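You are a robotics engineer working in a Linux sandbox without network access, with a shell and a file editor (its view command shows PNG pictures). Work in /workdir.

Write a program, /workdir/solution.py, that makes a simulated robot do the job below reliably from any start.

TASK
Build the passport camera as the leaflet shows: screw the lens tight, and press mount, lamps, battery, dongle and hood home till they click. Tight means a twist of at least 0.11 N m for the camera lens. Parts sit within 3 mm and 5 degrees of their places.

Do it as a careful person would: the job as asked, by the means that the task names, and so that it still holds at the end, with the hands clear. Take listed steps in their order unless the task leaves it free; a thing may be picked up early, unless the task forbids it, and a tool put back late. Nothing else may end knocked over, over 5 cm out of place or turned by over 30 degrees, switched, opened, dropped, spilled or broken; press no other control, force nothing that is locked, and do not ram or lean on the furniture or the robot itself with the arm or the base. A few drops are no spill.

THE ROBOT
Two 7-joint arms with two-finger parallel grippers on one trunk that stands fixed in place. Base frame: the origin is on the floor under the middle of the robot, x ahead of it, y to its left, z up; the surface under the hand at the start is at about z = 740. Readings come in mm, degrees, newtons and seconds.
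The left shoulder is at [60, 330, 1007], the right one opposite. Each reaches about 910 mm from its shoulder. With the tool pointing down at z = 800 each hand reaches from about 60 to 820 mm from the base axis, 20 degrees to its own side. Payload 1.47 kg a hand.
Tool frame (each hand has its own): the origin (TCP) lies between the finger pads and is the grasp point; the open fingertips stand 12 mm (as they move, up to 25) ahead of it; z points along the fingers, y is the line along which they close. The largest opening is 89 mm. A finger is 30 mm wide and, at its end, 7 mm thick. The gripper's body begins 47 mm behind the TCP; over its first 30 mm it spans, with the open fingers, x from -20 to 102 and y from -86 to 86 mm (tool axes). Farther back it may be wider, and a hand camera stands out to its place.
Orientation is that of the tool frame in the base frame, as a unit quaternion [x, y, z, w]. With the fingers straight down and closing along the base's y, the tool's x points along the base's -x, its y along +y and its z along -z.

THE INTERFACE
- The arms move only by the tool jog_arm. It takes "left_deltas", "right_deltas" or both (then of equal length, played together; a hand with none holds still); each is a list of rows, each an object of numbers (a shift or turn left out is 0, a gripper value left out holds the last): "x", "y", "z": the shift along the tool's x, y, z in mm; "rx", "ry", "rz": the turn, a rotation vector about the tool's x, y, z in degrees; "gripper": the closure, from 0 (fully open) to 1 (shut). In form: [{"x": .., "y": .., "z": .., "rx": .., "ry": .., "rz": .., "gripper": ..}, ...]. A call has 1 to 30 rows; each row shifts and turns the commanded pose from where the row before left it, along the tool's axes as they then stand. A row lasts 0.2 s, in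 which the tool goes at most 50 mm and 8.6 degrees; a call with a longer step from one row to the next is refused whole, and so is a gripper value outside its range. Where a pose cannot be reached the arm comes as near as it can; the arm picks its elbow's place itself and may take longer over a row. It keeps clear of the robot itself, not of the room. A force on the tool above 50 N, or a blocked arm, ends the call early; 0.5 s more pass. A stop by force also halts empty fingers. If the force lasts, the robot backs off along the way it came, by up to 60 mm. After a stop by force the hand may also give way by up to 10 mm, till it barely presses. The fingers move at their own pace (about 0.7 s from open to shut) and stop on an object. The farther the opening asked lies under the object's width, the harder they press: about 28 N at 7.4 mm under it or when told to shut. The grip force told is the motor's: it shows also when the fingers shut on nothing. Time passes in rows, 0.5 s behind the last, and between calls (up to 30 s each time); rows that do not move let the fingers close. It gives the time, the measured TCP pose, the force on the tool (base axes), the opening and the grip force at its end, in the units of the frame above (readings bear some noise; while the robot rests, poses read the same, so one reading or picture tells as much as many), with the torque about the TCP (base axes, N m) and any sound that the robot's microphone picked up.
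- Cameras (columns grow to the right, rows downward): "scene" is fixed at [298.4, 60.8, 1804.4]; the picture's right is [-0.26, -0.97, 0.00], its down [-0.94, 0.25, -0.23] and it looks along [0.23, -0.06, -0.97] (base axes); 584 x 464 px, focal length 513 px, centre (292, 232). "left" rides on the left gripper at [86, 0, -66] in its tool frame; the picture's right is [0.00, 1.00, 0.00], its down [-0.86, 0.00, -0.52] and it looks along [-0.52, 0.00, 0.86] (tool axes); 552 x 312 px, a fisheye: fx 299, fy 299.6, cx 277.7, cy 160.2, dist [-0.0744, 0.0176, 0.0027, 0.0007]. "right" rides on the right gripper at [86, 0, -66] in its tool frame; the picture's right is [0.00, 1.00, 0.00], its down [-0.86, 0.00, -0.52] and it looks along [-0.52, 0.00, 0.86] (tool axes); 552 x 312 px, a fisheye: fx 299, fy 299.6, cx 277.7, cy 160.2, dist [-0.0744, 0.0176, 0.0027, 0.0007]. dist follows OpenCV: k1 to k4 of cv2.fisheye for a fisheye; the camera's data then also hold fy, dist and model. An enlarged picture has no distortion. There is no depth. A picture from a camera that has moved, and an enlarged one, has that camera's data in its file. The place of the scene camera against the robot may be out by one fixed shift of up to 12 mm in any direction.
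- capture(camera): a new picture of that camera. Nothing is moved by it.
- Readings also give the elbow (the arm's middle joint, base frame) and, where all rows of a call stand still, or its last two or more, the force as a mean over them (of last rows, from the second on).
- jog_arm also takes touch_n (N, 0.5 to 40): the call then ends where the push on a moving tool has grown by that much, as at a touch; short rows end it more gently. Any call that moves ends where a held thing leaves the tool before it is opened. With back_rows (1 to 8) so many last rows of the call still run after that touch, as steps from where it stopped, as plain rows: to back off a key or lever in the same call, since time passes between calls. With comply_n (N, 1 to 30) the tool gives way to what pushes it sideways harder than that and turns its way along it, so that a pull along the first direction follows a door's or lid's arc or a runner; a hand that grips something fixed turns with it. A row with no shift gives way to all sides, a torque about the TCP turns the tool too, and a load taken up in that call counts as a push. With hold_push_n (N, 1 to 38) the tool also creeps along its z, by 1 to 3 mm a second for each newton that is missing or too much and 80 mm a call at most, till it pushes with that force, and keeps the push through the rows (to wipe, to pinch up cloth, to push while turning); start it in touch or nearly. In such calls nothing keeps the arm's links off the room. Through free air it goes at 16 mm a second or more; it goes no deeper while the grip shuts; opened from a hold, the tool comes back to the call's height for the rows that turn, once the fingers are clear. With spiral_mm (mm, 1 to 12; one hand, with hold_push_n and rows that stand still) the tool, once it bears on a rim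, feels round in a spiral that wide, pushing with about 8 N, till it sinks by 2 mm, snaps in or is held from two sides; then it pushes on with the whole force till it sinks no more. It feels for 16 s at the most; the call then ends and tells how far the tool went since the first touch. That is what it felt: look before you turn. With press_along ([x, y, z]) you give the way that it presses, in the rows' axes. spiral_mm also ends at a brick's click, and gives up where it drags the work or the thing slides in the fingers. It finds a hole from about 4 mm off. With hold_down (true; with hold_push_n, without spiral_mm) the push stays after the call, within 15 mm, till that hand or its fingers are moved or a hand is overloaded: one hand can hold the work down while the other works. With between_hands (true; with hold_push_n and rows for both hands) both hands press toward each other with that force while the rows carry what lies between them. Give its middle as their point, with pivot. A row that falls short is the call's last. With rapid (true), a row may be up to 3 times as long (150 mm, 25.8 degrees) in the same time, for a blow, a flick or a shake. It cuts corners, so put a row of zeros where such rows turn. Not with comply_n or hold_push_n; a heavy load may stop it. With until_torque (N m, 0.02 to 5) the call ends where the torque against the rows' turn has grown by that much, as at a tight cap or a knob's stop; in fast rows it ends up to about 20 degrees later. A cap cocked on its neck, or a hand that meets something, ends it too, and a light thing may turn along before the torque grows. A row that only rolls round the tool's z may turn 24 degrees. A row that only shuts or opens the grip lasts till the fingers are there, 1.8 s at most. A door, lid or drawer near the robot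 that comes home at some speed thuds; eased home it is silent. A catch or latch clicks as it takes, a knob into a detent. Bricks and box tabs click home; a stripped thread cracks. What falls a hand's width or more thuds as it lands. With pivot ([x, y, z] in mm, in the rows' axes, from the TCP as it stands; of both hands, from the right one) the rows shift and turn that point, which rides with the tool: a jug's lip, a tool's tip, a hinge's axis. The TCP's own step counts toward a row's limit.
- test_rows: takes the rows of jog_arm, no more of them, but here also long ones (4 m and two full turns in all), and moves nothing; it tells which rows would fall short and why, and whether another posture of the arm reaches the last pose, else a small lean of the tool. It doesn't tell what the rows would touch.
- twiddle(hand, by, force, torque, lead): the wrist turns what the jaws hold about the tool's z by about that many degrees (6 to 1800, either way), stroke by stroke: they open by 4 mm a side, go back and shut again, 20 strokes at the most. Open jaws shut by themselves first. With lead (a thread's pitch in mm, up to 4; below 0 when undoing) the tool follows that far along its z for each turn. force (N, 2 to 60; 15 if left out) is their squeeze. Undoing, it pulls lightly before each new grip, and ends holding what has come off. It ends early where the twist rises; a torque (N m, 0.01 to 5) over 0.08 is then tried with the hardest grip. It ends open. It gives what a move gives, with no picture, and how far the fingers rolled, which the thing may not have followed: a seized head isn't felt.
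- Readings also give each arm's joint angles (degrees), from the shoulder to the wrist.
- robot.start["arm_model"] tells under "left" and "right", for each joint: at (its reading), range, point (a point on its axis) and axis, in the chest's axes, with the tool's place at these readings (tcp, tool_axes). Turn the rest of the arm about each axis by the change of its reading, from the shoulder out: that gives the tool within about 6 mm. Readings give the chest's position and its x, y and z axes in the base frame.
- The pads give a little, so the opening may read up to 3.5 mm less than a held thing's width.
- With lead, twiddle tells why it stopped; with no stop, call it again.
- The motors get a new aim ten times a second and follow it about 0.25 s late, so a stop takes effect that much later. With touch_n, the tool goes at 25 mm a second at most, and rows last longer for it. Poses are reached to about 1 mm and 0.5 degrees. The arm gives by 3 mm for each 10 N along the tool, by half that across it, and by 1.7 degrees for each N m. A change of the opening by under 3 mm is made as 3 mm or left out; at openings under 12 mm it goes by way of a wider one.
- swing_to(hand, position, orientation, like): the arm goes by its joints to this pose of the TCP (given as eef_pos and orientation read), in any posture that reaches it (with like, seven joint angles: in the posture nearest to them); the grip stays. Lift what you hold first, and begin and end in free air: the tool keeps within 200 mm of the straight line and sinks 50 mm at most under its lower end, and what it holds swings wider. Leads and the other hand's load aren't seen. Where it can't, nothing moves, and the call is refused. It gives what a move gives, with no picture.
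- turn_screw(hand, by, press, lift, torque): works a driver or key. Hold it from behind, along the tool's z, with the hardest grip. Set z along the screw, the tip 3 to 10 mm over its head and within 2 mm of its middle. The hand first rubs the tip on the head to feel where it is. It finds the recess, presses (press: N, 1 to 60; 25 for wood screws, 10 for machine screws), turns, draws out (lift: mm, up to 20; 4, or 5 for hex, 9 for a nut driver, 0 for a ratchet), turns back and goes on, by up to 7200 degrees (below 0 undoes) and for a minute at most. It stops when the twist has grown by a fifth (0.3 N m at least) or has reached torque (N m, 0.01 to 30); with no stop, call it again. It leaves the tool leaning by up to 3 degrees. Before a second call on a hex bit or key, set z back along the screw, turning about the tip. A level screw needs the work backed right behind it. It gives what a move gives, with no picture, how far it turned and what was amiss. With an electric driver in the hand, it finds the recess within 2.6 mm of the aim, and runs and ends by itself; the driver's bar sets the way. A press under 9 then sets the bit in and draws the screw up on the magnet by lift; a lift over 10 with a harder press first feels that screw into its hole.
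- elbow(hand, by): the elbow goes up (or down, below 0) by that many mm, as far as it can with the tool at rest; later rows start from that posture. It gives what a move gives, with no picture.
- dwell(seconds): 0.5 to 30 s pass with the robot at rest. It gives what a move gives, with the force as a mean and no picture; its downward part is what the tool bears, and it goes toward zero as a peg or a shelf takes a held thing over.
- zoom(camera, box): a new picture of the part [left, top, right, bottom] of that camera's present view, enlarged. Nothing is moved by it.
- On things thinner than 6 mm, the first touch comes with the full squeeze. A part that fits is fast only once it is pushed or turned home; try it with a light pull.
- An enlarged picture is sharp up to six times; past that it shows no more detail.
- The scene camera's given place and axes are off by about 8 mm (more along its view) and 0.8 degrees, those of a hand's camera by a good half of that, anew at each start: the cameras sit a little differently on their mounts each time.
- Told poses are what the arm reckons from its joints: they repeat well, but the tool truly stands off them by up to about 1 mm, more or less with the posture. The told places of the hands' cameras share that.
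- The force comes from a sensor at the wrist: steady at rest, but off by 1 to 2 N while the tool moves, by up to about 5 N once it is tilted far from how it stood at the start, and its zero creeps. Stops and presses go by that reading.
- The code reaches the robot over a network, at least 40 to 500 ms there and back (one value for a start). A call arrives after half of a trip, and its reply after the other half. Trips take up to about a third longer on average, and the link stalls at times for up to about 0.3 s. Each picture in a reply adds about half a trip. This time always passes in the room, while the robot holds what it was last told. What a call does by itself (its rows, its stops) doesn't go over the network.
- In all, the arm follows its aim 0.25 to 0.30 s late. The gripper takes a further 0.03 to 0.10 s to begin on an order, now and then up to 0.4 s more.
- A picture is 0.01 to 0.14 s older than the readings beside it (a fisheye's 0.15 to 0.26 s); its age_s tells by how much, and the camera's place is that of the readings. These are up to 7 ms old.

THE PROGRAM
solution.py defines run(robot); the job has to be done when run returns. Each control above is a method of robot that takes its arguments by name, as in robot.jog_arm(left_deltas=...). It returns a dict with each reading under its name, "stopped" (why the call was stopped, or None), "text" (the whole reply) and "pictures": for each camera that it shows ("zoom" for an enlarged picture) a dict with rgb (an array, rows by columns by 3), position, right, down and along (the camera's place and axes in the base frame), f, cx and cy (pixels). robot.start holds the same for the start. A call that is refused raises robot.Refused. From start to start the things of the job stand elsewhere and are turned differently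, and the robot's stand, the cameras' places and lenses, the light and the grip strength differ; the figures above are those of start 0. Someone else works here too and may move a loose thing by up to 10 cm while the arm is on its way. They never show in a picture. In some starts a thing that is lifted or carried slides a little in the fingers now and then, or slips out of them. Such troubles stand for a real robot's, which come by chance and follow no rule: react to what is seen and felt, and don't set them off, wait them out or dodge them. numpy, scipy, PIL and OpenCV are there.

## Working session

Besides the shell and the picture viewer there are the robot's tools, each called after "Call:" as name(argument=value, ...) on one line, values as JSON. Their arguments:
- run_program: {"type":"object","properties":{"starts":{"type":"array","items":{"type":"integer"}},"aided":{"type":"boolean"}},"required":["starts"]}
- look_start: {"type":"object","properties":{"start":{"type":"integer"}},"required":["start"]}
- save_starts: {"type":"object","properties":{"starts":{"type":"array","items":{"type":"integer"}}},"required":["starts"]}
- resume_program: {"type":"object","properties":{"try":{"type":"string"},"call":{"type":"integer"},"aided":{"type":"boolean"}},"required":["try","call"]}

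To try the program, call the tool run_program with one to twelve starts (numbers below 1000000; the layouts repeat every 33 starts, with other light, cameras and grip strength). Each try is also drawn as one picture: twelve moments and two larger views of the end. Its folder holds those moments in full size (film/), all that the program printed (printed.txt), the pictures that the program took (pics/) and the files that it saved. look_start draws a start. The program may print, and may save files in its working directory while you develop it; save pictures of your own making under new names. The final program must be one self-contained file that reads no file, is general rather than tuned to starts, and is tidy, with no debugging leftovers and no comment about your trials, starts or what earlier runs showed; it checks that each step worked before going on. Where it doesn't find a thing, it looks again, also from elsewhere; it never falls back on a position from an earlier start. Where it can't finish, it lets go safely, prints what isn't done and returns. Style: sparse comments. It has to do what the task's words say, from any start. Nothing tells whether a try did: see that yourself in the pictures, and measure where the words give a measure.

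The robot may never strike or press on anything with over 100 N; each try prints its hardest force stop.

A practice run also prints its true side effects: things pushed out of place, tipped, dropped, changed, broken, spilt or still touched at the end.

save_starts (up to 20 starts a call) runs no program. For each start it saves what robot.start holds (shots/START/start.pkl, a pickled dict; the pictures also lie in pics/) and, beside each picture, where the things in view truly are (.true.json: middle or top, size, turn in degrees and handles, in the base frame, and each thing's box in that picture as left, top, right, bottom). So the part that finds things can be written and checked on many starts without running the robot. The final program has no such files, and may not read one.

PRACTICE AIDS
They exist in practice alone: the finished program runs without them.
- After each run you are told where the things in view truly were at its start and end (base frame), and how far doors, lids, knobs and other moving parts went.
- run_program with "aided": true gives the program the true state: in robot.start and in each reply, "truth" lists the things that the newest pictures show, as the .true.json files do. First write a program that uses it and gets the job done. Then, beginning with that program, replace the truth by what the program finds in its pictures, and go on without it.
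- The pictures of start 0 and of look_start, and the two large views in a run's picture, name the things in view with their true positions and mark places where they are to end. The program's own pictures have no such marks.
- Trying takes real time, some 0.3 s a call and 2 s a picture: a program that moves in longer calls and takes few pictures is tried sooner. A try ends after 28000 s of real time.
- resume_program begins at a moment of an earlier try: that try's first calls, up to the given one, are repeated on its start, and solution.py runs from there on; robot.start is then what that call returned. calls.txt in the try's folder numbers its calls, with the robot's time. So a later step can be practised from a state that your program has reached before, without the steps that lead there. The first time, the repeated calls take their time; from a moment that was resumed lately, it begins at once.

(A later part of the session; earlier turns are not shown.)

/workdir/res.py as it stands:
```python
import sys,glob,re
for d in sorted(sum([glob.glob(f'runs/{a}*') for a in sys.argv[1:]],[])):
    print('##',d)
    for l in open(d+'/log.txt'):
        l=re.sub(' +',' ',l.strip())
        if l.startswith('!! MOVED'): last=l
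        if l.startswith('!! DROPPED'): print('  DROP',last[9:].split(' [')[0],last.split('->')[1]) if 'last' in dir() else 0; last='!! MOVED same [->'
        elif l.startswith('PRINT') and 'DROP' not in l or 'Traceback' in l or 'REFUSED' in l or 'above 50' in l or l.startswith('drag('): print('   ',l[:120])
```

```bash
cd /workdir && cat src/p2* && cat build.sh ed.py mkres.py dev.py
```

```text
# ---------------------------------------------------------------- shapes

# Red, green, blue and spread of hue of each colour, once the table is balanced to TABLE_GREEN.
TABLE_GREEN = (158, 184, 155)
COLOURS = {
    "table": [(170, 194, 168, 1.2), (157, 183, 154, 1.0), (153, 183, 151, 1.2)],
    "white": [(275, 304, 284, 1.8), (240, 253, 244, 1.4), (215, 227, 201, 1.8)],
    "grey": [(98, 105, 104, 1.3), (67, 78, 72, 1.4)],
    "black": [(38, 45, 38, 2.5), (39, 41, 36, 5.2)],
    "green": [(86, 132, 82, 5.7), (58, 118, 68, 4.2)],
    "blue": [(85, 112, 137, 4.0), (61, 92, 137, 3.7)],
    "navy": [(54, 61, 87, 5.8)],
    "teal": [(102, 173, 151, 10.3)],
    "yellow": [(197, 213, 158, 2.9), (182, 168, 60, 4.4), (149, 154, 76, 5.3)],
    "orange": [(159, 114, 73, 3.8), (161, 95, 50, 5.8)],
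    "red": [(162, 58, 46, 8.7), (119, 70, 65, 7.5)],
    "purple": [(123, 99, 159, 3.2), (108, 97, 127, 4.1), (91, 67, 126, 4.9)],
}
# The colours that a face may show, and the shade that its edges are sought by.
LOOKS = {
    "table": (("table",), (150, 175, 147)),
    "white": (("white",), (225, 228, 215)),
    "grey": (("grey",), (95, 100, 100)),
    "black": (("black", "navy"), (30, 32, 29)),
    "green": (("green",), (58, 120, 68)),
    "blue": (("blue", "navy"), (62, 94, 145)),
    "glass": (("navy", "blue"), (42, 50, 85)),
    "teal": (("teal", "white"), (78, 168, 148)),
    "yellow": (("yellow",), (175, 160, 55)),
    "label": (("yellow", "white"), (215, 200, 80)),
    "orange": (("orange", "red"), (185, 95, 42)),
    "red": (("red",), (175, 48, 38)),
    "purple": (("purple",), (105, 68, 140)),
    "steel": (("white", "grey", "black"), None),
    "chrome": ((), None),
    "hole": ((), (20, 35, 35)),
    "wall": ((), (100, 105, 105)),
    "mirror": ((), (100, 115, 100)),
    "finger": ((), (30, 32, 29)),
    "paper": ((), (100, 115, 100)),
}
MAY_SHOW = {"wall": ("white", "grey", "black"), "mirror": ("white", "grey", "black", "red"), "chrome": ()}


def ring(r, z, x=0.0, y=0.0, n=40):
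    a = np.linspace(0, 2 * np.pi, n, endpoint=False)
    return np.c_[x + r * np.cos(a), y + r * np.sin(a), np.full(n, z)]


def slab(hx, hy, z, x=0.0, y=0.0, r=0.0):
    a = np.radians(np.repeat([0, 90, 180, 270], 4) + np.tile([0, 30, 60, 90], 4))
    sx, sy = np.repeat([1, -1, -1, 1], 4), np.repeat([1, 1, -1, -1], 4)
    return np.c_[x + sx * (hx - r) + r * np.cos(a), y + sy * (hy - r) + r * np.sin(a), np.full(16, z)]


def solid(look, *outlines):
    return look, np.vstack(outlines)


def drum(look, r, z0, z1, x=0.0, y=0.0):
    return solid(look, ring(r, z0, x, y), ring(r, z1, x, y))


def block(look, hx, hy, z0, z1, x=0.0, y=0.0, r=0.0):
    steps = [(r * (1 - np.sin(a)), r * (1 - np.cos(a))) for a in np.radians([0, 30, 60, 90] if r else [0])]
    return solid(look, *[slab(hx - i, hy - i, z, x, y, r - i) for i, d in steps for z in (z0 + d, z1 - d)])


def pin_holes(z):
    return [solid("hole", ring(3.1, z, 19 * s, 19 * s)) for s in (1, -1)]


def lamp(colour):
    body = [ring(r, z) for r, z in ((9.5, 6.1), (9.5, 16), (7.5, 18.5), (3.9, 20), (0.5, 20.5))]
    return [solid("chrome", ring(8.5, 0)), drum("mirror", 9.45, 0.9, 6.1), solid(colour, *body)]


def socket(colour, x, y):
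    return [drum("wall" if colour == "white" else "mirror", 13.55, 26, 32, x, y),
            solid(colour, ring(13.55, 32, x, y)), solid("wall", ring(9.7, 32, x, y))]


def recess(x, y, outer, inner, z):
    return [block("wall", *outer, 26, z, x, y), solid("white", slab(*outer, z, x, y)),
            solid("wall", slab(*inner, z, x, y))]


RAILS = 10.0
CENTRE = (-30.0, 0.0)
BAY = (88.0, 30.0)
PORT = (88.0, -45.0)
SOCKETS = [(CENTRE[0] + 60 * np.cos(k * np.pi / 4), 60 * np.sin(k * np.pi / 4)) for k in range(8)]

# Convex pieces, listed from the bottom up in each thing's own frame.
SHAPES = {
    "housing": [block("grey", 115, 77.5, 0, 26, r=2), solid("mirror", slab(15.5, 5, 26, PORT[0], PORT[1] - 17))]
    + [piece for k, xy in enumerate(SOCKETS) for piece in socket("white" if k % 4 else "red", *xy)]
    + recess(*BAY, (20.6, 29.6), (17.6, 26.6), 33) + [solid("grey", slab(12.5, 21.5, 33, *BAY))]
    + recess(*PORT, (11.45, 7.7), (6.35, 2.6), 35)
    + [drum("mirror", 2.2, 26, 41, CENTRE[0] + s, s) for s in (19, -19)],
    "board": [block("green", 26, 26, 0, 4), *pin_holes(4), drum("green", 8, 4, 11.5),
              solid("white", ring(8, 11.5)), solid("purple", slab(5, 4, 11.5))],
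    "mount": [block("blue", 26, 26, 0, 8), *pin_holes(8), drum("blue", 16, 8, 14),
              solid("white", ring(16, 14)), solid("wall", ring(12.45, 14))],
    "filter": [drum("yellow", 12, 0, 10), solid("teal", ring(9.3, 10))],
    "pod": lamp("white"),
    "emitter": lamp("red"),
    "dongle": [block("steel", 6, 2.25, 0, 9.5), block("purple", 9.3, 5.95, 9.5, 44, r=2.8)],
    "battery": [block("black", 17, 26, 0, 21.8, r=3), solid("label", slab(13.6, 18.1, 21.8))],
    "lens": [drum("black", 21, 0, 14), drum("mirror", 21.4, 14, 24), drum("black", 21, 24, 36),
             drum("black", 17.5, 36, 44), solid("glass", ring(14.4, 44))],
    "hood": [drum("orange", 21.8, 0, 10), solid("orange", ring(21.8, 9), ring(25.95, 12.6), ring(25.95, 24)),
             solid("mirror", ring(23.3, 24))],
}


POINTS = {kind: np.vstack([points for _, points in shape]) for kind, shape in SHAPES.items()}

# colour: what it is found by        widths: across its x and y (one if round)
# middle: height of the grip point   lows: heights of the fingertips over its underside
# rim, catch, drop: how far above home it meets its seat, comes to rest in it, may be let go
# press: opening of the fingertips that press it, and height of the face that they press
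# base: what it is aimed at          lean: largest tilt of the tool at the seat
# rests: turns by which it may lie
Part = namedtuple("Part", "colour widths middle lows rim catch drop press base lean rests")
UPRIGHT, LYING, FLIPPED, SIDEWAYS, ON_BEVEL = (0, 0), (90, 0), (180, 0), (0, 90), (142, 0)
PARTS = {
    "board": Part("green", (52, 52), 2, (-2, 1), 15, 2, 4, (22, 4), "housing", 25, [UPRIGHT]),
    "mount": Part("blue", (52, 52), 4, (1.8,), 11, 2, 0, (19, 14), "housing", 25, [UPRIGHT]),
    "filter": Part("yellow", (24,), 5, (3.2,), 6, 2.8, 4.5, (0, 10), "mount", 15, [UPRIGHT, LYING]),
    "pod": Part("white", (18.9,), 10, (8, 10), 6, 2, 0, (0, 20.5), "housing", 40, [UPRIGHT, LYING, ON_BEVEL]),
    "emitter": Part("red", (18.9,), 10, (8, 10), 6, 2, 0, (0, 20.5), "housing", 40, [UPRIGHT, LYING, ON_BEVEL]),
    "battery": Part("black", (34, 52), 11, (9.5,), 7, 4.2, 0, (0, 21.8), "housing", 32, [UPRIGHT, LYING, SIDEWAYS, FLIPPED]),
    "dongle": Part("purple", (18.6, 12), 32, (1.5,), 9, 4.5, 0, (0, 44), "housing", 58, [LYING, SIDEWAYS, UPRIGHT]),
    "lens": Part("black", (42,), 22, (16,), 5.5, 3, 4.3, (29, 44), "mount", 0, [UPRIGHT, LYING, FLIPPED]),
    "hood": Part("orange", (51.6,), 18, (10,), 8, 2, 0, (40, 24), "lens", 25, [UPRIGHT, FLIPPED, LYING]),
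}
CLICKING = ("mount", "pod", "emitter", "battery", "dongle", "hood")
# The leaflet's steps, with each part's place on the housing.
STEPS = [
    [("board", (*CENTRE, 26))],
    [("mount", (*CENTRE, 30))],
    [("filter", (*CENTRE, 38))],
    [("pod" if k % 4 else "emitter", (*xy, 26)) for k, xy in enumerate(SOCKETS)],
    [("battery", (*BAY, 26))],
    [("dongle", (*PORT, 26))],
    [("lens", (*CENTRE, 38.6))],
    [("hood", (*CENTRE, 75))],
]


def finger_shape(width):
    t = tip(width)
    return [piece for s in (1, -1) for piece in (
        block("finger", 16.5, 4.5, t - 48, t + 1, y=s * (width / 2 + 4.3)),
        block("finger", 9, 4.5, t - 48, t - 9, y=s * (width / 2 + 11)),
        block("finger", 19, 22, -70, t - 42, y=s * (width / 2 + 22)))]
#!/bin/bash
# build.sh [dev file]: concatenates src/p*.py (+ optional dev tail)
cat src/p[0-9]*.py > core.py
if [ -n "$1" ]; then cat core.py "$@" > solution.py; else cp core.py solution.py; fi
def sub(f,a,b,n=1):
    import glob
    f=glob.glob(f'/workdir/src/{f}*')[0] if not f.endswith('.py') else f
    s=open(f).read()
    assert s.count(a)>=1,(f,a[:60])
    assert n==0 or s.count(a)==n,(f,a[:60],s.count(a))
    open(f,'w').write(s.replace(a,b))
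# mkres.py RUNDIR CALL : builds solution.py that resumes from the state saved after that call
import sys,pickle,zlib,base64,os,glob
d=sorted(glob.glob(f'runs/{sys.argv[1]}*'))[0]
S=pickle.load(open(d+'/log.pkl','rb'))['states'];n=int(sys.argv[2]);st=S[n]
for a in st[1]['arms']:
    w=a[1]['wide'][1];w['shot']=dict(w['shot'],rgb=w['shot']['rgb']*0)
open('v/res.py','w').write(f"RESUME = {base64.b64encode(zlib.compress(pickle.dumps((n,st)))).decode()!r}\n")
os.system('./build.sh dev.py v/res.py '+' '.join(sys.argv[3:]));print(d,n,os.path.getsize('solution.py'))


# ================================================================ DEV ONLY
import sys, pickle, time, traceback, base64, zlib, builtins
np.set_printoptions(precision=1, suppress=True, linewidth=200)
_LOG = open('log.txt', 'w')
_REC = open('recs.pkl', 'wb')
_D = dict(n=0, t=0, truth=[], recs=[], states={}, depth=0, views=[], job=None)
RESUME = None
_KIND = {'camera housing': 'housing', 'sensor board': 'board', 'lens filter': 'filter', 'lens mount': 'mount', 'camera lens': 'lens', 'lens hood': 'hood', 'iris emitter': 'emitter', 'flash pod': 'pod', 'camera battery': 'battery', 'signing dongle': 'dongle'}
def log(*a): builtins.print(' ' * _D['depth'], *a, file=_LOG, flush=True)
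def print(*a):
    log('PRINT', *a); builtins.print(f"[{_D['n']}]", *a)
_BLANK = np.zeros((2, 2, 3), np.uint8)
def enc(o):
    if isinstance(o, Pose): return ('#Pose', o.p, o.R)
    if isinstance(o, Thing): return ('#Thing', enc(o.__dict__))
    if isinstance(o, World): return ('#World', enc(o.__dict__))
    if isinstance(o, View): return ('#View', enc({k: v for k, v in o.__dict__.items() if k not in ('rgb', 'classes')}))
    if isinstance(o, Arm):
        d = enc({k: v for k, v in o.__dict__.items() if k != 'robot'})
        if d['wide']: d['wide'][1]['shot'] = dict(d['wide'][1]['shot'], rgb=_BLANK)
        return ('#Arm', d)
    if isinstance(o, Job): return ('#Job', enc({k: v for k, v in o.__dict__.items() if k != 'robot'}))
    if isinstance(o, dict): return {k: enc(v) for k, v in o.items()}
    if isinstance(o, (list, tuple)) and not hasattr(o, '_fields'): return type(o)(enc(v) for v in o)
    if hasattr(o, '_fields'): return None
    return o.copy() if isinstance(o, np.ndarray) and o.size < 1000 else o
def dec(o):
    if isinstance(o, tuple) and o and isinstance(o[0], str) and o[0][:1] == '#':
        if o[0] == '#Pose': return Pose(o[1], o[2])
        x = object.__new__(globals()[o[0][1:]]); x.__dict__.update(dec(o[1]))
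        if o[0] == '#View':
            x.balance(getattr(x, 'gain', 1))
        if o[0] == '#World':
            x.__dict__.setdefault('letdowns', []); x.leaflet = [('paper', p) for _, p in x.leaflet]
        return x
    if isinstance(o, dict): return {k: dec(v) for k, v in o.items()}
    if isinstance(o, (list, tuple)): return type(o)(dec(v) for v in o)
    return o
def fmt(o):
    if isinstance(o, Pose):
        y, p = yaw_pitch(o.R)
        return f"<{o.p[0]:.1f},{o.p[1]:.1f},{o.p[2]:.1f} " + (f"y{wrap(y):.0f} p{p:.0f}>" if o.R[2, 2] < -0.3 else f"yaw{bearing(o.R[:,0]):.1f} z{o.R[2,2]:.3f}>")
    if isinstance(o, Thing): return f"{o.kind}{fmt(o.pose)}"
    if isinstance(o, Arm): return o.hand[0].upper()
    if isinstance(o, Plan): return f"Plan({o.cost:.1f} {o.arm.hand[0]} {fmt(o.grip)} w{o.width} o{o.opening:.0f} -> {fmt(o.goal)})"
    if isinstance(o, (View, Job, World)): return ''
    if isinstance(o, (float, np.floating)): return f"{o:.2f}"
    if isinstance(o, (list, tuple)): return '(' + ' '.join(fmt(v) for v in o[:6]) + ')'
    return str(o).replace('\n', ' ')[:70]
def true_near(kind, p):
    c = [t for t in _D['truth'] if _KIND.get(t['name']) == kind]
    if not c: return ''
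    t = min(c, key=lambda t: norm(np.array(t['centre']) - p))
    return f"TRUE {t['centre']} yaw{t['yaw']} tilt{t['tilt']} z{t['foot_top_z']}"
_call = Arm.call
def call(self, name, **k):
    _D['n'] += 1
    rows = k.get(self.hand + '_deltas')
    d = f"{len(rows)}r" + ''.join(f" g{(1 - r['gripper']) * OPEN:.0f}" for r in rows if 'gripper' in r) if rows else ''
    d += ''.join(f" {a}={fmt(b)}" for a, b in k.items() if 'deltas' not in a and a not in ('hand', 'like', 'press_along', 'orientation', 'camera'))
    orig = getattr(self.robot, name); got = []
    class R:
        Refused = self.robot.Refused
    def f(**kk):
        got.append(orig(**kk)); return got[0]
    rb = self.robot; r = R(); setattr(r, name, f); self.robot = r
    try:
        return _call(self, name, **k)
    finally:
        self.robot = rb
        if got:
            r = got[0]; _D['t'] = r.get('time_s', _D['t']); _D['last'] = r
            if r.get('truth'):
                for t in r['truth']:
                    old = [o for o in _D['truth'] if o['name'] == t['name']]
                    if len(old) < sum(o['name'] == t['name'] for o in r['truth']) or (t['name'] in ('flash pod', 'iris emitter') and _D.get('names') != [o['name'] for o in r['truth']]): continue
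                    o = min(old, key=lambda o: norm(np.subtract(o['centre'], t['centre'])))
                    dd = norm(np.subtract(o['centre'], t['centre']))
                    if (self.held is None or t['name'] == 'camera housing' or dd > 9) and (dd > 5 or t['name'] == 'camera housing' and dd > 1.8 or abs(t['tilt'] - o['tilt']) > 8) and not (self.held and norm(t['centre'] - (self.pose @ self.held.pose)(POINTS[self.held.kind].mean(0))) < 14):
                        log(f"!! MOVED {t['name']} {o['centre']} yaw{o['yaw']} -> {t['centre']} yaw{t['yaw']} tilt{t['tilt']}")
                _D['truth'] = r['truth']; _D['names'] = [o['name'] for o in r['truth']]
            h = self.hand
            s = ''
            if h + '_eef_pos' in r:
                s = f"{fmt(self.pose)} w{self.width} F{r[h + '_ft_force']}"
                if name in ('swing_to', 'twiddle') or abs(self.joints[[2, 4]]).max() > 60 or abs(self.joints[6]) > 140: s += f" J{np.round(self.joints).astype(int)}"
            known = ('time_s', 'left_', 'right_', 'chest', 'truth', 'left joints', 'right joints')
            extra = ' | '.join(l.strip() for l in r.get('text', '').split('\n') if l.strip() and not l.strip().startswith(known)) if name not in ('zoom', 'capture') else ''
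            extra = extra.replace("the force on the tool changed by as much as was asked; the commanded pose now lies on the row's line, as far along as the tool got", 'TOUCH')
            extra = re.sub(r'stops so far[^|]*\|?|; the commanded pose is now the measured one|stopped in row |\((left|right) hand\)', '', extra)
            log(f"#{_D['n']} {_D['t']:.0f}s {h[0].upper()} {name} {d} => {s} {extra[:330]}")
        else: log(f"#{_D['n']} {name} {d} REFUSED")
Arm.call = call
_look = Arm.look
def look(self, *a, **k):
    v = _look(self, *a, **k); v.hand = self.hand; v.n = _D['n']; v.offset = self.offset; v.owner = self.hand; v.width = self.width; _D['views'].append(v); return v
Arm.look = look
def trace(owner, name, after=None, record=False, quiet=False):
    f = getattr(owner, name, None) if owner else globals().get(name)
    if f is None: return
    def g(*a, **k):
        if not quiet: log(f"{name}({' '.join(fmt(x) for x in a)})")
        rec = None
        if record:
            job = _D['job']; rec = dict(name=name, n=_D['n'], args=enc(a[1:]), job=enc(job) if job else None, truth=_D['truth']); nv = len(_D['views'])
        _D['depth'] += 1; t0 = time.process_time(); out = None
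        try:
            out = f(*a, **k)
            if out is not None or after: log(f"{name + ' ' if quiet else ''}-> {fmt(out)} {after(out, *a) if after else ''}" + (f" cpu{time.process_time() - t0:.1f}" if time.process_time() - t0 > 1.5 else ''))
            return out
        except Setback as e:
            log(f"SETBACK in {name}: {e}"); raise
        except Exception:
            log(traceback.format_exc()); raise
        finally:
            _D['depth'] -= 1
            if rec:
                rec.update(views=enc(_D['views'][nv:]), out=enc(out), after=enc(_D['job']), truth_after=_D['truth']); pickle.dump(rec, _REC); _REC.flush(); del _D['views'][nv:]
    setattr(owner, name, g) if owner else globals().__setitem__(name, g)
def _survey(out, job, *a):
    w = job.world
    return f"housing {fmt(w.housing)} loose " + ' '.join(f"{t.kind[:3]}({t.middle[0]:.0f},{t.middle[1]:.0f}):{t.score:.2f}" for t in w.loose) + f" clutter {len(w.clutter)}"
trace(Job, 'survey', _survey, True)
trace(Job, 'examine', lambda o, j, arm, t, *a: fmt(t) + true_near(t.kind, t.pose.p), True)
trace(Job, 'sight', lambda o, j, arm, *a: f"hold {fmt(arm.held.pose)} at {fmt(arm.pose @ arm.held.pose)} {true_near(arm.held.kind, arm.pose.p)} housing {fmt(j.world.housing)} {true_near('housing', 0)}", True)
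trace(Job, 'press', None, True)
trace(Job, 'screw', None, True)
trace(Arm, 'enclosed')
trace(Job, 'choose', quiet=True)
for n in ('drag', 'draw_near', 'take', 'set_down', 'put_aside', 'insert', 'empty_hands', 'park', 'prepare'): trace(Job, n)
trace(Arm, 'calibrate', lambda o, a: f"{fmt(a.offset.p)} {rotvec(a.offset.R)}")
_fp = fit_pose
def fit_pose(view, kind, pose, *a, **k):
    out = _fp(view, kind, pose, *a, **k)
    if _D.get('live') and sys._getframe(1).f_code.co_name != 'refined': log(f"fit {kind} moved {out[0].p - pose.p} turn {rotvec(out[0].R @ pose.R.T)} share {out[1]:.2f}")
    return out
_install = Job.install
def install(self):
    _D['states'][_D['n']] = enc(self); pickle.dump(dict(states=_D['states']), open('log.pkl', 'wb'))
    kind, place = self.pending or max(self.remaining()[0], key=lambda item: self.world.housing(item[1])[0])
    log(f"==== INSTALL {kind} {np.round(place)} after call {_D['n']}")
    _install(self)
    log(f"==== DONE {kind}", true_near(kind, self.world.housing(place)), 'want', self.world.housing(place), true_near('housing', 0))
Job.install = install
_init = Job.__init__
def init(self, robot):
    _D['job'] = self; _D['live'] = True
    if RESUME:
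        n, st = pickle.loads(zlib.decompress(base64.b64decode(RESUME)))
        self.__dict__.update(dec(st).__dict__); _D['n'] = n; self.robot = robot
        self.sounds = Counter(self.sounds)
        for a in self.arms: a.robot = robot; a.sounds = self.sounds
        def once(): del self.survey, self.empty_hands
        self.survey = once; self.empty_hands = lambda: None
    else: _init(self, robot)
Job.__init__ = init
_enc = enc
def enc(o):
    if isinstance(o, Job): return ('#Job', _enc({k: v for k, v in o.__dict__.items() if k != 'robot' and not callable(v)}))
    return _enc(o)
_run = run
def run(robot):
    try: _run(robot)
    except BaseException:
        log(traceback.format_exc()); builtins.print(traceback.format_exc()[-250:])
    finally:
        import resource; log('maxrss', resource.getrusage(0).ru_maxrss // 1024)
        builtins.print('calls', _D['n'], 'time', _D['t'])
```

```bash
cd /workdir && cat src/p1* src/p6* && cat v/expA.py | head -80
```

```text
"""Builds the passport camera: finds each part with the hand cameras, plans a grip that
reaches both the part and its seat, aims by sight and presses or screws the part home."""
import re
from collections import Counter, namedtuple
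from contextlib import suppress
from copy import copy
from functools import lru_cache
from itertools import product

import cv2
import numpy as np
from scipy.spatial.transform import Rotation

TABLE = 740.0
UP = np.array([0.0, 0.0, 1.0])
FLAT = 1 - UP
HANDS = ("left", "right")
SIDE = {"left": 1, "right": -1}
OPEN = 88.8


class Setback(Exception):
    """A step did not work; the part has to be found and taken anew."""


class Shortfall(Setback):
    """A hand did not get where it was sent."""


def rot(x=0.0, y=0.0, z=0.0):
    return Rotation.from_rotvec([x, y, z], degrees=True).as_matrix()


def rotvec(R):
    return Rotation.from_matrix(R).as_rotvec(degrees=True)


def norm(v):
    return np.linalg.norm(v, axis=-1)


def wrap(angle):
    return (angle + 180) % 360 - 180


def bearing(v):
    return np.degrees(np.arctan2(v[1], v[0]))


class Pose(namedtuple("Pose", "p R")):
    def __matmul__(self, other):
        return Pose(self.p + self.R @ other.p, self.R @ other.R)

    def __call__(self, points):
        return np.asarray(points, float) @ self.R.T + self.p

    def inv(self):
        return Pose(-self.R.T @ self.p, self.R.T)

    def moved(self, shift):
        return Pose(self.p + shift, self.R)

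    def turned(self, R):
        return Pose(self.p, R @ self.R)


def at(x, y, z, yaw=0.0):
    return Pose(np.array([x, y, z], float), rot(z=yaw))


def pointing(yaw, pitch=0.0):
    """Tool axes: fingers down, camera toward yaw, fingers swung toward the camera by pitch."""
    (cy, cp), (sy, sp) = np.cos(np.radians([yaw, pitch])), np.sin(np.radians([yaw, pitch]))
    return np.array([[cy * cp, sy, cy * sp], [sy * cp, -cy, sy * sp], [sp, 0, -cp]])


def yaw_pitch(R):
    return bearing(R[:, 1]) + 90, np.degrees(np.arctan2(R[2, 0], -R[2, 2]))


def tip(width):
    """How far the fingertips stand ahead of the TCP."""
    return np.sqrt(56 ** 2 - (width / 2 - 8.5) ** 2) - 30.8


# ---------------------------------------------------------------- one arm

POSTURE = [5.0, -10.0, 0.0, 120.0, 0.0, 60.0, 5.0]


class Arm:
    def __init__(self, robot, hand, sounds):
        self.robot, self.hand, self.sounds = robot, hand, sounds
        self.shoulder = np.array([60.0, 330.0 * SIDE[hand], 1007.0])
        self.mount = self.offset = self.gain = self.wide = self.held = None
        self.failed = []
        self.call("dwell", seconds=0.5)
        self.aim, self.readings = self.pose, 1

    def call(self, name, **arguments):
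        try:
            reply = getattr(self.robot, name)(**arguments)
        except self.robot.Refused as refusal:
            raise Setback(f"{name} was refused: {refusal}") from None
        if f"{self.hand}_eef_pos" in reply:
            self.pose = Pose(np.array(reply[f"{self.hand}_eef_pos"], float),
                             Rotation.from_quat(reply[f"{self.hand}_orientation"]).as_matrix())
            self.width = reply[f"{self.hand}_width"]
            self.joints = np.array(reply[f"{self.hand}_joint angles"])
            self.force = np.array(reply[f"{self.hand}_ft_force"])
        self.sounds.update(re.findall("snap|click|pop", "".join(re.findall("heard:.*", reply["text"]))))
        if self.held and "held thing left the tool" in (reply["stopped"] or ""):
            self.held, self.aim, self.readings = None, self.pose, 0
            raise Setback("the part slipped out of the fingers")
        return reply

    @property
    def clicks(self):
        """How many parts have clicked home and not popped out again."""
        return self.sounds["snap"] + self.sounds["click"] - self.sounds["pop"]

    @property
    def wrist_flipped(self):
        return abs(self.joints[4]) > 90 and self.joints[5] < 10

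    @property
    def contorted(self):
        """Whether the arm has drifted into a mirrored posture, where joints soon run out."""
        return abs(self.joints[2]) > 75 or self.wrist_flipped

    def reluctance(self, pose):
        """A cost for turning the hand far, and for poses like those that failed."""
        again = sum(norm(pose.p - other.p) < 30 and abs(pose.R[:, 1] @ other.R[:, 1]) > 0.95 for other in self.failed)
        return abs(twist(self, pose) - twist(self, self.aim)) / 250 + norm(pose.p - self.aim.p) / 500 + 3 * again

    def jog(self, rows, **options):
        return self.call("jog_arm", **{f"{self.hand}_deltas": rows}, **options)

    def follow(self, poses, opening=None, **options):
        """Runs through the poses; returns why it stopped early, if it did."""
        rows = []
        for a, b in zip([self.aim, *poses], poses):
            step = a.inv() @ b
            rows.append(dict(zip(("x", "y", "z", "rx", "ry", "rz"), map(float, [*step.p, *rotvec(step.R)]))))
        rows.append({})
        if opening is not None:
            rows[0]["gripper"] = float(1 - opening / OPEN)
        for first in range(0, len(rows), 30):
            stopped = self.jog(rows[first:first + 30], **options)["stopped"]
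            if stopped:
                self.aim, self.readings = self.pose, 0
                return stopped
        # The commanded pose is not told: it is reckoned from the rows and from the mean of the readings.
        self.readings += 1
        goal, share = [self.aim, *poses][-1], 1 / min(self.readings, 8)
        if norm(self.pose.p - goal.p) > 2.5:
            share, self.readings = 1, 0
        self.aim = goal.moved(share * (self.pose.p - goal.p)).turned(rot(*share * rotvec(self.pose.R @ goal.R.T)))
        return None

    def move(self, *corners, opening=None):
        for allowed in (3.5, 3.5, 6):
            poses = [pose for a, b in zip([self.aim, *corners], corners) for pose in sweep(self, a, b)]
            stopped = self.follow(poses, opening)
            goal, corners = corners[-1], corners[-1:]
            miss = norm(self.pose.p - goal.p) + 2 * norm(rotvec(self.pose.R @ goal.R.T))
            if stopped or miss > 25:
                break
            if miss < allowed:
                return
        self.failed.append(goal)
        raise Shortfall(f"the {self.hand} hand did not get there")

    def rise(self, height):
        while height > 10 and spare_reach(self, self.aim.moved(height * UP)) < 2:
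            height -= 5
        goal = self.aim.moved(height * UP)
        if "left the tool" in (self.follow(sweep(self, self.aim, goal, 20)) or ""):
            self.follow(sweep(self, self.aim, goal, 20))

    def feel(self, goal, step, force=4.0):
        """Goes toward the goal in short rows; true if something was touched."""
        self.zero = self.force
        count = int(np.ceil(norm(goal.p - self.aim.p) / step)) or 1
        turn = rotvec(goal.R @ self.aim.R.T)
        poses = [self.aim.moved(s * (goal.p - self.aim.p)).turned(rot(*s * turn)) for s in np.arange(1, count + 1) / count]
        return self.follow(poses, touch_n=force) is not None

    def grip(self, opening):
        self.jog([{"gripper": float(1 - opening / OPEN)}])

    def release(self, gap):
        self.held = None
        self.grip(min(self.width + gap, OPEN))

    def downward(self):
        """The way to press down, leaning toward the shoulder against the arm's give."""
        outward = (self.pose.p - self.shoulder) * FLAT
        return -UP - 0.28 * self.pose.R[2, 2] ** 2 * outward / norm(outward)

    def push(self, force, shifts=np.zeros((5, 3))):
        rows = [dict(zip("xyz", map(float, shift))) for shift in shifts @ self.pose.R]
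        self.jog(rows, hold_push_n=force, press_along=(self.downward() @ self.pose.R).tolist())
        self.aim, self.readings = self.pose, 0

    def push_straight(self, force, anchor=None):
        """Presses down and gives way to what bore sideways, but comes back from a drift off the anchor."""
        shifts = np.zeros((5, 3))
        shifts[0] = np.clip((self.force - self.zero) / 4 + (0 if anchor is None else anchor - self.pose.p), -2.5, 2.5) * FLAT
        self.push(force, shifts)

    def push_home(self, home, clicks, *forces):
        """Presses ever harder till so many clicks are reached or the fingers slip past home, then eases off."""
        anchor = self.pose.p
        for force in forces:
            if self.clicks < clicks and self.pose.p[2] > min(home.p[2], anchor[2] - 1) - 1.5:
                self.push_straight(force, anchor)
        self.push(2)

    def shove(self):
        """Presses a little harder than a held push can."""
        self.feel(self.aim.moved(50 * self.downward()), 2, 40)
        self.push(2)

    def enclosed(self):
        """Whether the held part, eased off what it rests on, is kept from moving sideways."""
        self.rise(1 + 0.85 * np.clip(self.force[2] - self.zero[2], 2, 5))
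        places = []
        for shift in (4, -8, 4):
            self.jog([{"y": shift}, {}, {}])
            places.append(self.pose.p)
        return norm(places[0] - places[1]) < 3

    def rub(self, radius):
        """Circles out and back under a light push, so that the held part finds its hole."""
        turn = np.arange(28) * np.pi / 4
        reach = radius * np.interp(turn, [0, 5 * np.pi, 6 * np.pi, turn[-1]], [0.3, 1, 1, 0])
        path = reach[:, None] * np.c_[np.cos(turn), np.sin(turn), 0 * turn]
        self.push(4, np.diff(path, axis=0, prepend=0, append=np.zeros((2, 3))))

    def twiddle(self, degrees, torque):
        """Screws with a light grip and rolls the wrist back; true if the torque was met at once."""
        reply = self.call("twiddle", hand=self.hand, by=degrees, force=3, torque=torque, lead=1.0)
        self.aim, self.readings = self.pose, 0
        self.grip(60)
        excess = SIDE[self.hand] * (self.joints[6] - np.clip(self.joints[6], -90, 90))
        if excess:
            self.follow([self.aim @ at(0, 0, 0, turn) for turn in np.linspace(0, excess, 13)[1:]])
        return "torque" in (reply["stopped"] or "") and float(re.search(r"rolled: (\S+)", reply["text"])[1]) < 15

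    def swing(self, pose):
        self.call("swing_to", hand=self.hand, position=pose.p.tolist(),
                  orientation=Rotation.from_matrix(pose.R).as_quat().tolist(), like=POSTURE)
        self.aim, self.readings = pose, 8

    def look(self, point=None, radius=None):
        """A picture from the hand's camera, enlarged about a point if one is given."""
        if point is None:
            reply = self.call("capture", camera=self.hand)
        else:
            camera = self.pose @ self.mount @ (self.offset or at(0, 0, 0))
            half = min(self.wide.shot["f"] * radius / norm(point - camera.p), 155)
            middle = np.clip(self.wide.project(point, camera), 0.6 * half, self.wide.size - 0.6 * half)
            box = np.clip([middle - half, middle + half], 0, self.wide.size)
            reply = self.call("zoom", camera=self.hand, box=[int(v) for v in box.ravel()])
        view = View(next(iter(reply["pictures"].values())), self.offset, 1.0 if self.gain is None else self.gain)
        if self.mount is None:
            self.mount, self.wide = self.pose.inv() @ view.told, view
        view.tool = view.told @ self.mount.inv()
        view.front = [(look, view.tool(points)) for look, points in finger_shape(self.width)]
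        return view

    def calibrate(self):
        self.call("dwell", seconds=1)
        self.mount = None
        self.look()
        views = [self.look(self.pose([0, 50 * s, 0]), 25) for s in (1, -1)]
        widths = [self.width] * 2
        self.grip(22)
        self.call("dwell", seconds=0.5)
        views.append(self.look(self.pose([0, 0, 8]), 30))
        offset, share = calibrate(views, widths + [self.width])
        self.grip(OPEN)
        if share < 0.4:
            raise Setback(f"the {self.hand} camera does not show the fingers clearly")
        self.offset = offset


def run(robot):
    arm = Arm(robot, "right", Counter())
    def st(tag):
        r = arm.call('dwell', seconds=0.5)
        print(tag, np.round(arm.pose.p, 1), arm.width, arm.force, dict(arm.sounds), [(t['name'][5:], t['centre'], t['tilt'], t['yaw']) for t in r.get('truth', []) if t['name'] in ('lens mount',)])
    c = np.array([683.2, -10.4, 810.4])
    arm.move(Pose(c + 15 * UP, arm.aim.R))
    arm.feel(Pose(c - 2 * UP, arm.aim.R), 1.5)
    arm.push(5)
    anchor = arm.pose.p
    for f in (10, 18, 24):
        arm.push_straight(f, anchor)
        st(f)
        if arm.sounds: break
    arm.push(2)
    arm.grip(45)
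    st('open')
    if arm.sounds: return
    arm.rise(8)
    arm.move(Pose(c + 8 * UP, pointing(0)), opening=45)
    arm.feel(Pose(c - 15 * UP, arm.aim.R), 1.5)
    arm.push(5)
    anchor = arm.pose.p
    for f in (10, 18, 24, 30):
        arm.push_straight(f, anchor)
        st(f)
        if arm.sounds: break
    arm.push(2)
    arm.rise(55)
    st('end')
```

```bash
cd /workdir && cat src/p5* && ls runs | tail -40
```

```text
# ---------------------------------------------------------------- planning

PITCHES = (0, 7, -7, 14, -14, 22, -22, 30, -30, 38, -38, 45, -45, 52, -52)
LOOK_RISE = 50.0
Plan = namedtuple("Plan", "cost arm grip width opening goal")


@lru_cache(None)
def hand_points(opening):
    """Points on the hand, each with the room that it needs."""
    t, h = tip(opening), opening / 2
    points = [(x, h + y, t - z, 0) for x in (-15, -7.5, 0, 7.5, 15) for y in (0, 7) for z in (0, 8)]
    points += [(x, h + y, t - z, 0.5) for x, y in ((15, 7), (-15, 7), (8, 14), (-8, 14)) for z in (10, 20, 32)]
    points += [(x, y, z, 5) for x in (-20, 20) for y, z in
               ((h + 20, t - 45), (h / 2 + 42, -38), (h * 0.7 + 56, -48), (h * 0.7 + 56, -68))]
    points += [(x, y, z, 8) for x, z in ((26, -47), (-26, -47), (38, -100), (-38, -100), (38, -150), (-38, -150))
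               for y in (0, 26, 52)]
    points += [(x, y, z, 9) for x, z in ((-58, -88), (-58, -130), (75, -66), (88, -66), (102, -68), (112, -85), (112, -105))
               for y in (0, 16)]
    points += [(x, y, z, 10) for r, depth in ((55, -195), (100, -250)) for x, y, z in ring(r, depth, n=12) if y > -1]
    return np.unique(np.vstack([points, np.multiply(points, [1, -1, 1, 1])]), axis=0)


def room(pose, points, boxes):
    """The room left between these points of the tool and the table, and each of the boxes near them."""
    placed = pose(points[:, :3])
    return np.append((gaps(placed, boxes) - points[:, 3:]).min(0), (placed[:, 2] - points[:, 3]).min() - TABLE)


def near(boxes, point, distance=170):
    """The boxes that a hand at this point could meet."""
    return boxes[gaps(np.array([[*point[:2], 0]]), boxes)[0] < np.where(boxes[:, 7] < TABLE + 16, 0.5, 1) * distance]


def spare_reach(arm, pose):
    wrist = pose.p - 246.8 * pose.R[:, 2] - arm.shoulder
    along = wrist @ pose.R[:, 2]
    return 649 - np.hypot(along, np.sqrt(max(wrist @ wrist - along ** 2, 0)) - 76)


def twist(arm, pose):
    """How far the last joint stands from its middle, roughly."""
    return wrap(yaw_pitch(pose.R)[0] - bearing(pose.p - arm.shoulder))


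def strain(arm, pose, opening, boxes, rise):
    """How awkward a pose is; infinite where the hand cannot take it or rise from it."""
    pitch, turn = abs(yaw_pitch(pose.R)[1]), abs(twist(arm, pose))
    spare = min(spare_reach(arm, pose), spare_reach(arm, pose.moved(rise * UP)))
    if spare < 5 or turn > 140 - 0.7 * pitch:
        return np.inf
    left = room(pose, hand_points(round(opening)), boxes)
    if left.min() < 0.3:
        return np.inf
    crowding = min(np.exp(-left / 3).sum(), 1.5 * np.exp(-left.min() / 3))
    return (turn / 110) ** 2 + 4 * np.exp((5 - spare) / 12) + 2 * crowding + pitch / 30


def tool_over(point, yaw, pitch, width, offset):
    """The pose with the fingertips' lowest edge at this point's height, their middle by offset up the slope from it."""
    R = pointing(yaw, pitch)
    anchor = R @ [-offset * np.sign(pitch), 0, tip(width)]
    lowest = R @ [-15 * np.sign(pitch), 0, tip(width)]
    return Pose(point - [anchor[0], anchor[1], lowest[2]], R)


def sides(thing):
    """The yaws of the tool at which the fingers meet two sides of the thing, each with the width."""
    part, R = PARTS[thing.kind], thing.pose.R
    if is_round(thing.kind):
        found = [(yaw, part.widths[0]) for yaw in (range(0, 180, 15) if abs(R[2, 2]) > 0.9 else [bearing(R[:, 2])])]
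    else:
        found = [(bearing(R[:, i]) + 90, part.widths[i]) for i in (0, 1) if abs(R[2, i]) < 0.6]
    return [(yaw + flip, width) for yaw, width in found for flip in (0, 180)]


def grips(thing):
    """The usual ways to take a thing: pose of the tool, width, and a cost."""
    part = PARTS[thing.kind]
    for (yaw, width), pitch, (rank, low) in product(sides(thing), PITCHES, enumerate(part.lows)):
        if abs(pitch) <= (part.lean + 20 if thing.kind == "board" else 60):
            offset = min(abs(pitch) * 15 / 35, 15)
            if thing.kind == "filter":
                # So low a ring slips out under the pads unless it lies near their lowest corner.
                offset, low = 10, max(low - 5 * np.sin(np.radians(abs(pitch))), 1.2)
            point = np.append(thing.middle[:2], thing.bottom + low)
            yield tool_over(point, yaw, pitch, width, offset), width, rank + width / 25


def rescue_grips(thing):
    """Ways to take a thing that lies badly: shallow, near an edge of the pads, or by its ends."""
    ways, axis, length = sides(thing), thing.pose.R[:, 2], POINTS[thing.kind][:, 2].max()
    if abs(axis[2]) < 0.3 and abs(length - 2 * PARTS[thing.kind].middle) < 2:
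        ways += [(bearing(axis) + turn, length) for turn in (90, -90)]
    for (yaw, width), pitch, offset, depth in product(ways, PITCHES, (0, 5, -5, 10, -10), (7, 4.5, 2, -0.5)):
        R = pointing(yaw, pitch)
        yield Pose(thing.middle - R @ [offset, 0, tip(width) - depth], R), width, width / 25 + abs(offset) / 8 + (7 - depth) ** 2 / 10


def openings(width):
    return min(width + 14, OPEN), min(width + 7, OPEN)


def reachable_grips(arms, thing, world, ways=grips):
    boxes = near(world.obstacles(thing), thing.middle)
    for arm, (grip, width, cost) in product(arms, list(ways(thing))):
        for rank, opening in enumerate(openings(width)):
            extra = strain(arm, grip, opening, boxes, LOOK_RISE)
            if extra < np.inf and room(grip, hand_points(round(width)), boxes).min() > 0:
                yield Plan(cost + rank + extra + arm.reluctance(grip), arm, grip, width, opening, None)
                break


def carried(hold, slack=0):
    """The tool's pitches that bring a face of the held thing down, to within slack; each with the thing's axes at yaw 0."""
    upright = np.degrees(np.arctan2(hold.R[0, 2], -hold.R[2, 2]))
    for flat in wrap(upright + np.arange(0, 360, 90)):
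        for pitch in {flat, np.clip(flat, -30, 48)}:
            if abs(pitch) < 59 and abs(pitch - flat) <= slack:
                yield pitch, pointing(0, pitch) @ hold.R


def cheapest(options):
    return min(options, key=lambda plan: plan.cost, default=None)


def plan_seating(arms, thing, seat, world):
    """The best way to take the thing straight to its seat, or None."""
    part = PARTS[thing.kind]
    boxes = near(world.obstacles(thing), seat.p)
    known, best = {}, None
    for plan in sorted(reachable_grips(arms, thing, world), key=lambda plan: plan.cost):
        if best and plan.cost > best.cost:
            break
        hold = centred(plan.grip, thing)
        for pitch, R in carried(hold):
            if R[2, 2] < 0.9 or abs(pitch) > part.lean + 0.1:
                continue
            fitting = bearing(seat.R[:, 0]) - bearing(R[:, 0])
            for yaw in range(0, 360, 15) if is_round(thing.kind) else (fitting, fitting + 180):
                goal = Pose(seat.p, rot(z=yaw) @ R)
                tool = (goal @ hold.inv()).moved(part.drop * UP)
                key = (plan.arm.hand, round(yaw), round(pitch), round(tool.p[2]), plan.width)
                if key not in known:
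                    known[key] = strain(plan.arm, tool, openings(plan.width)[1], boxes, part.rim + 14)
                cost = plan.cost + known[key] + abs(twist(plan.arm, tool) - twist(plan.arm, plan.grip)) / 200
                if cost < (best.cost if best else np.inf):
                    best = plan._replace(cost=cost, goal=goal)
    return best


def free_spots(world, thing, towards, count=5):
    """Bare places on the table, well apart, near this point."""
    spots = np.mgrid[380:680:20, -400:401:20, TABLE:TABLE + 1].reshape(3, -1).T
    gap = gaps(spots, world.obstacles(thing)).min(1)
    cost = norm(spots - towards) / 100 + np.maximum(110 - gap, 0) / 12 + 100 * (gap < 45)
    chosen = []
    for spot in spots[np.argsort(cost)]:
        if all(norm(spot - other) > 90 for other in chosen):
            chosen.append(spot)
            if len(chosen) == count:
                break
    return chosen


def way_out(world, thing):
    """The shift along the ground that brings the thing farthest from what stands round it."""
    boxes = world.obstacles(thing)
    boxes, start = boxes[boxes[:, 7] > thing.bottom + 3], thing.middle * FLAT
    return max(ring(40, 0, n=16), key=lambda way: np.minimum(gaps(start + np.outer([0.3, 0.6, 1], way), boxes).min(1), 70).sum())


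def settings_down(plan, thing, spot, boxes, R):
    """The ways to set the gripped thing down on a spot, with its axes R at any yaw, each with a cost."""
    hold = centred(plan.grip, thing)
    for yaw in range(0, 360, 30):
        goal = standing(thing.kind, rot(z=yaw) @ R, spot, TABLE)
        tool = (goal @ hold.inv()).moved((PARTS[thing.kind].drop * (thing.kind == "board") + 0.5) * UP)
        cost = strain(plan.arm, tool, plan.width + 14, boxes, 30)
        if cost < np.inf:
            yield plan._replace(cost=plan.cost + cost + abs(twist(plan.arm, tool) - twist(plan.arm, plan.grip)) / 200, goal=goal)


def plan_relay(arms, takers, thing, seat, world):
    """The best way to set the thing down where it can be taken anew for its seat, or None."""
    starts = sorted(reachable_grips(takers, thing, world), key=lambda plan: plan.cost)
    kinds = {}
    for plan in starts:
        kinds.setdefault((plan.arm.hand, round(yaw_pitch(plan.grip.R)[1])), plan)
    others, best = copy(world), None
    others.loose = [t for t in world.loose if t is not thing]
    for spot in free_spots(world, thing, np.array([520, (thing.middle[1] + 2 * seat.p[1]) / 3, TABLE])):
        boxes, outcomes = near(world.obstacles(thing), spot), {}
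        for plan in kinds.values():
            for _, R in carried(centred(plan.grip, thing)):
                for option in [] if toppled(thing.kind, R) else settings_down(plan, thing, spot, boxes, R):
                    axes = option.goal.R[:, 2] if is_round(thing.kind) else option.goal.R[:, ::2].ravel()
                    outcomes.setdefault(tuple(np.rint(axes * 1.4).astype(int)), []).append(option)
        for option in map(cheapest, outcomes.values()):
            onward = plan_seating(arms, Thing(thing.kind, option.goal), seat, others)
            if onward and option.cost + onward.cost < (best.cost if best else np.inf):
                best = option._replace(cost=option.cost + onward.cost)
    return best


def plan_rescue(plans, thing, world):
    """The best of these grips by which to set the thing down in the open, as near to upright as may be; or None."""
    spots = [(spot, near(world.obstacles(thing), spot)) for spot in free_spots(world, thing, thing.middle - [120, 0, 0], 4)]
    options = []
    for plan in plans:
        for _, R in carried(centred(plan.grip, thing), 32):
            rest = squared(thing.kind, R, UP)
            options.append((plan._replace(cost=plan.cost + 20 * toppled(thing.kind, rest) + norm(rotvec(rest @ R.T)) / 12), R))
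    best = None
    for plan, R in sorted(options, key=lambda option: option[0].cost):
        if best and plan.cost + 1 > best.cost:
            break
        found = [option._replace(cost=option.cost + rank / 2) for rank, (spot, boxes) in enumerate(spots)
                 for option in settings_down(plan, thing, spot, boxes, R)]
        best = cheapest(found + [best] * bool(best))
    return best


def plan_touch(arms, point, width, world, without=None):
    """The best arm and pose to bring the fingertips to this point; spread ones slide off unless they stand upright."""
    boxes = near(world.obstacles(without), point)
    options = [Plan(strain(arm, pose.moved(2 * UP), width, boxes, 25) + arm.reluctance(pose) + abs(pitch) * width / 25,
                    arm, pose, width, width, None)
               for yaw, pitch in product(range(0, 360, 15), PITCHES[:11])
               for pose in [tool_over(point, yaw, pitch, width, 15)] for arm in arms]
    return cheapest(plan for plan in options if plan.cost < np.inf)


def sweep(arm, a, b, step=36.0, turn=7.0):
    """Poses from a to b, eased at both ends, turning the way that the last joint allows."""
    (yaw, pitch), (end_yaw, end_pitch) = yaw_pitch(a.R), yaw_pitch(b.R)
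    swing = twist(arm, b) - twist(arm, a) + wrap(bearing(b.p - arm.shoulder) - bearing(a.p - arm.shoulder))
    rest, end_rest = rotvec(pointing(yaw, pitch).T @ a.R), rotvec(pointing(end_yaw, end_pitch).T @ b.R)
    length = max(norm(b.p - a.p) / step, (np.hypot(swing, end_pitch - pitch) + norm(end_rest - rest)) / turn)
    if length < 0.002:
        return []
    weights = np.r_[0.35, 0.7, np.ones(int(np.ceil(max(length - 2.1, 0)))), 0.7, 0.35] if length > 0.7 else np.ones(1)
    return [Pose(a.p + s * (b.p - a.p), pointing(yaw + s * swing, pitch + s * (end_pitch - pitch))
                 @ rot(*rest + s * (end_rest - rest))) for s in np.cumsum(weights) / weights.sum()]


def route(arm, start, goal, points, boxes):
    """Corners of a way from start to goal: up, across clear of everything, and down."""
    def raised(pose, z):
        while z > pose.p[2] and spare_reach(arm, pose.moved((z - pose.p[2]) * UP)) < 3:
            z -= 5
        return pose.moved(max(z - pose.p[2], 0) * UP)

    def drawn_in(pose, z, pull):
        return Pose(np.array([min(pose.p[0], max(pose.p[0] - pull, 400)), pose.p[1], z]), pose.R)

    boxes = boxes[(boxes[:, 7] > TABLE + 16)]
    least = min(2, spare_reach(arm, start) - 1.5)
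    ways = sorted(product(range(0, 260, 12), (0, 50, 110, 200)), key=lambda o: o[0] + 0.45 * o[1])
    for floor, (rise, pull) in product((41, 15), ways):
        below = np.vstack([boxes, [600, 0, 1, 0, 900, 900, 0, TABLE + floor]])
        z = max(start.p[2], goal.p[2]) + rise
        corners = [raised(start, z), drawn_in(start, z, pull), drawn_in(goal, z, pull), raised(goal, z)]
        if all(spare_reach(arm, pose) > least and room(pose, points, below).min() > 8
               for a, b in zip(corners, corners[1:]) for pose in [a, *sweep(arm, a, b, 14, 7)]):
            return [*corners, goal]
    raise Shortfall("no clear way there")
019_start8
020_start12
020_start13
020_start14
020_start15
020_start16
020_start17
020_start18
020_start19
021_start0
022_start0
022_start12
022_start13
022_start16
023_start0
023_start12
023_start13
023_start16
024_start12
024_start13
024_start16
024_start7
025_start1
025_start2
025_start3
025_start5
026_start5
027_start5
028_start5
029_start12
029_start14
029_start16
029_start5
029_start6
029_start9
030_start6
031_start6
032_start6
033_start6
034_start6
```

```bash
cd /workdir && for d in runs/02[3-9]_* runs/03*; do echo "== $d"; grep -n "pop" $d/log.txt | cut -c1-330; done
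```

```text
== runs/023_start0
== runs/023_start12
== runs/023_start13
== runs/023_start16
== runs/024_start12
== runs/024_start13
1719:  #943 2211s L twiddle  by=600 force=3 torque=0.18 lead=1.00 => <646.0,169.8,809.6 y-20 p-0> w41.1 F[0.4, 1.2, -0.4] J[13 36  3 92 -3 51 -3] heard: pop | fingers rolled: 230.0 | strokes: 3 | stopped: it has come off its thread and is still held
== runs/024_start16
1460:  #791 1726s L jog_arm 7r touch_n=4.00 => <634.7,-60.6,821.2 y-45 p-0> w42.0 F[-1.6, 1.8, -1.1] heard: pop | 7 : TOUCH
1546:  #843 1879s R jog_arm 3r => <636.6,-60.9,835.4 y15 p0> w41.1 F[0.7, -0.5, -1.6] heard: pop
1628:  #885 1992s R jog_arm 9r => <632.1,-60.9,835.3 y59 p-0> w41.7 F[0.8, -0.1, -1.5] heard: pop
== runs/024_start7
1459:  #831 2174s L twiddle  by=600 force=3 torque=0.18 lead=1.00 => <687.3,19.6,809.8 y-92 p-0> w41.6 F[-0.1, 0.5, -0.6] J[ 19  59  14  54 -14  68 -60] heard: pop |  fingers rolled: 111.0 | strokes: 2 | stopped: it has come off its thread and is still held
== runs/025_start1
728:  #416 830s L twiddle  by=600 force=3 torque=0.18 lead=1.00 => <631.5,41.5,809.5 y-152 p-0> w41.6 F[-0.1, 0.1, 0.0] J[   9   46   26   81  -22   58 -113] heard: pop |  fingers rolled: 350.0 | strokes: 3 | stopped: it has come off its thread and is still held
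== runs/025_start2
== runs/025_start3
== runs/025_start5
== runs/026_start5
== runs/027_start5
== runs/028_start5
== runs/029_start12
== runs/029_start14
== runs/029_start16
838:  #492 1079s L jog_arm 13r touch_n=4.00 => <632.2,-59.7,858.0 y-45 p14> w51.6 F[-0.8, 1.1, 0.2] heard: pop | 8 : TOUCH
== runs/029_start5
== runs/029_start6
676:  #390 759s R twiddle  by=600 force=3 torque=0.18 lead=1.00 => <683.8,-10.5,809.0 y-138 p-0> w41.5 F[-0.5, 0.5, -0.1] J[ 36  60 -18  53  16  69 159] heard: pop | fingers rolled: 570.0 | strokes: 4 | stopped: it has come off its thread and is still held
== runs/029_start9
== runs/030_start6
25:  #369 701s R jog_arm 7r touch_n=4.00 => <684.8,-10.3,822.3 y15 p-0> w41.5 F[0.2, 0.5, -1.5] heard: pop | 7 : TOUCH
== runs/031_start6
== runs/032_start6
== runs/033_start6
== runs/034_start6grep: runs/026_start5/log.txt: No such file or directory
grep: runs/027_start5/log.txt: No such file or directory
grep: runs/028_start5/log.txt: No such file or directory
grep: runs/031_start6/log.txt: No such file or directory
grep: runs/032_start6/log.txt: No such file or directory
grep: runs/033_start6/log.txt: No such file or directory
grep: runs/034_start6/log.txt: No such file or directory
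```

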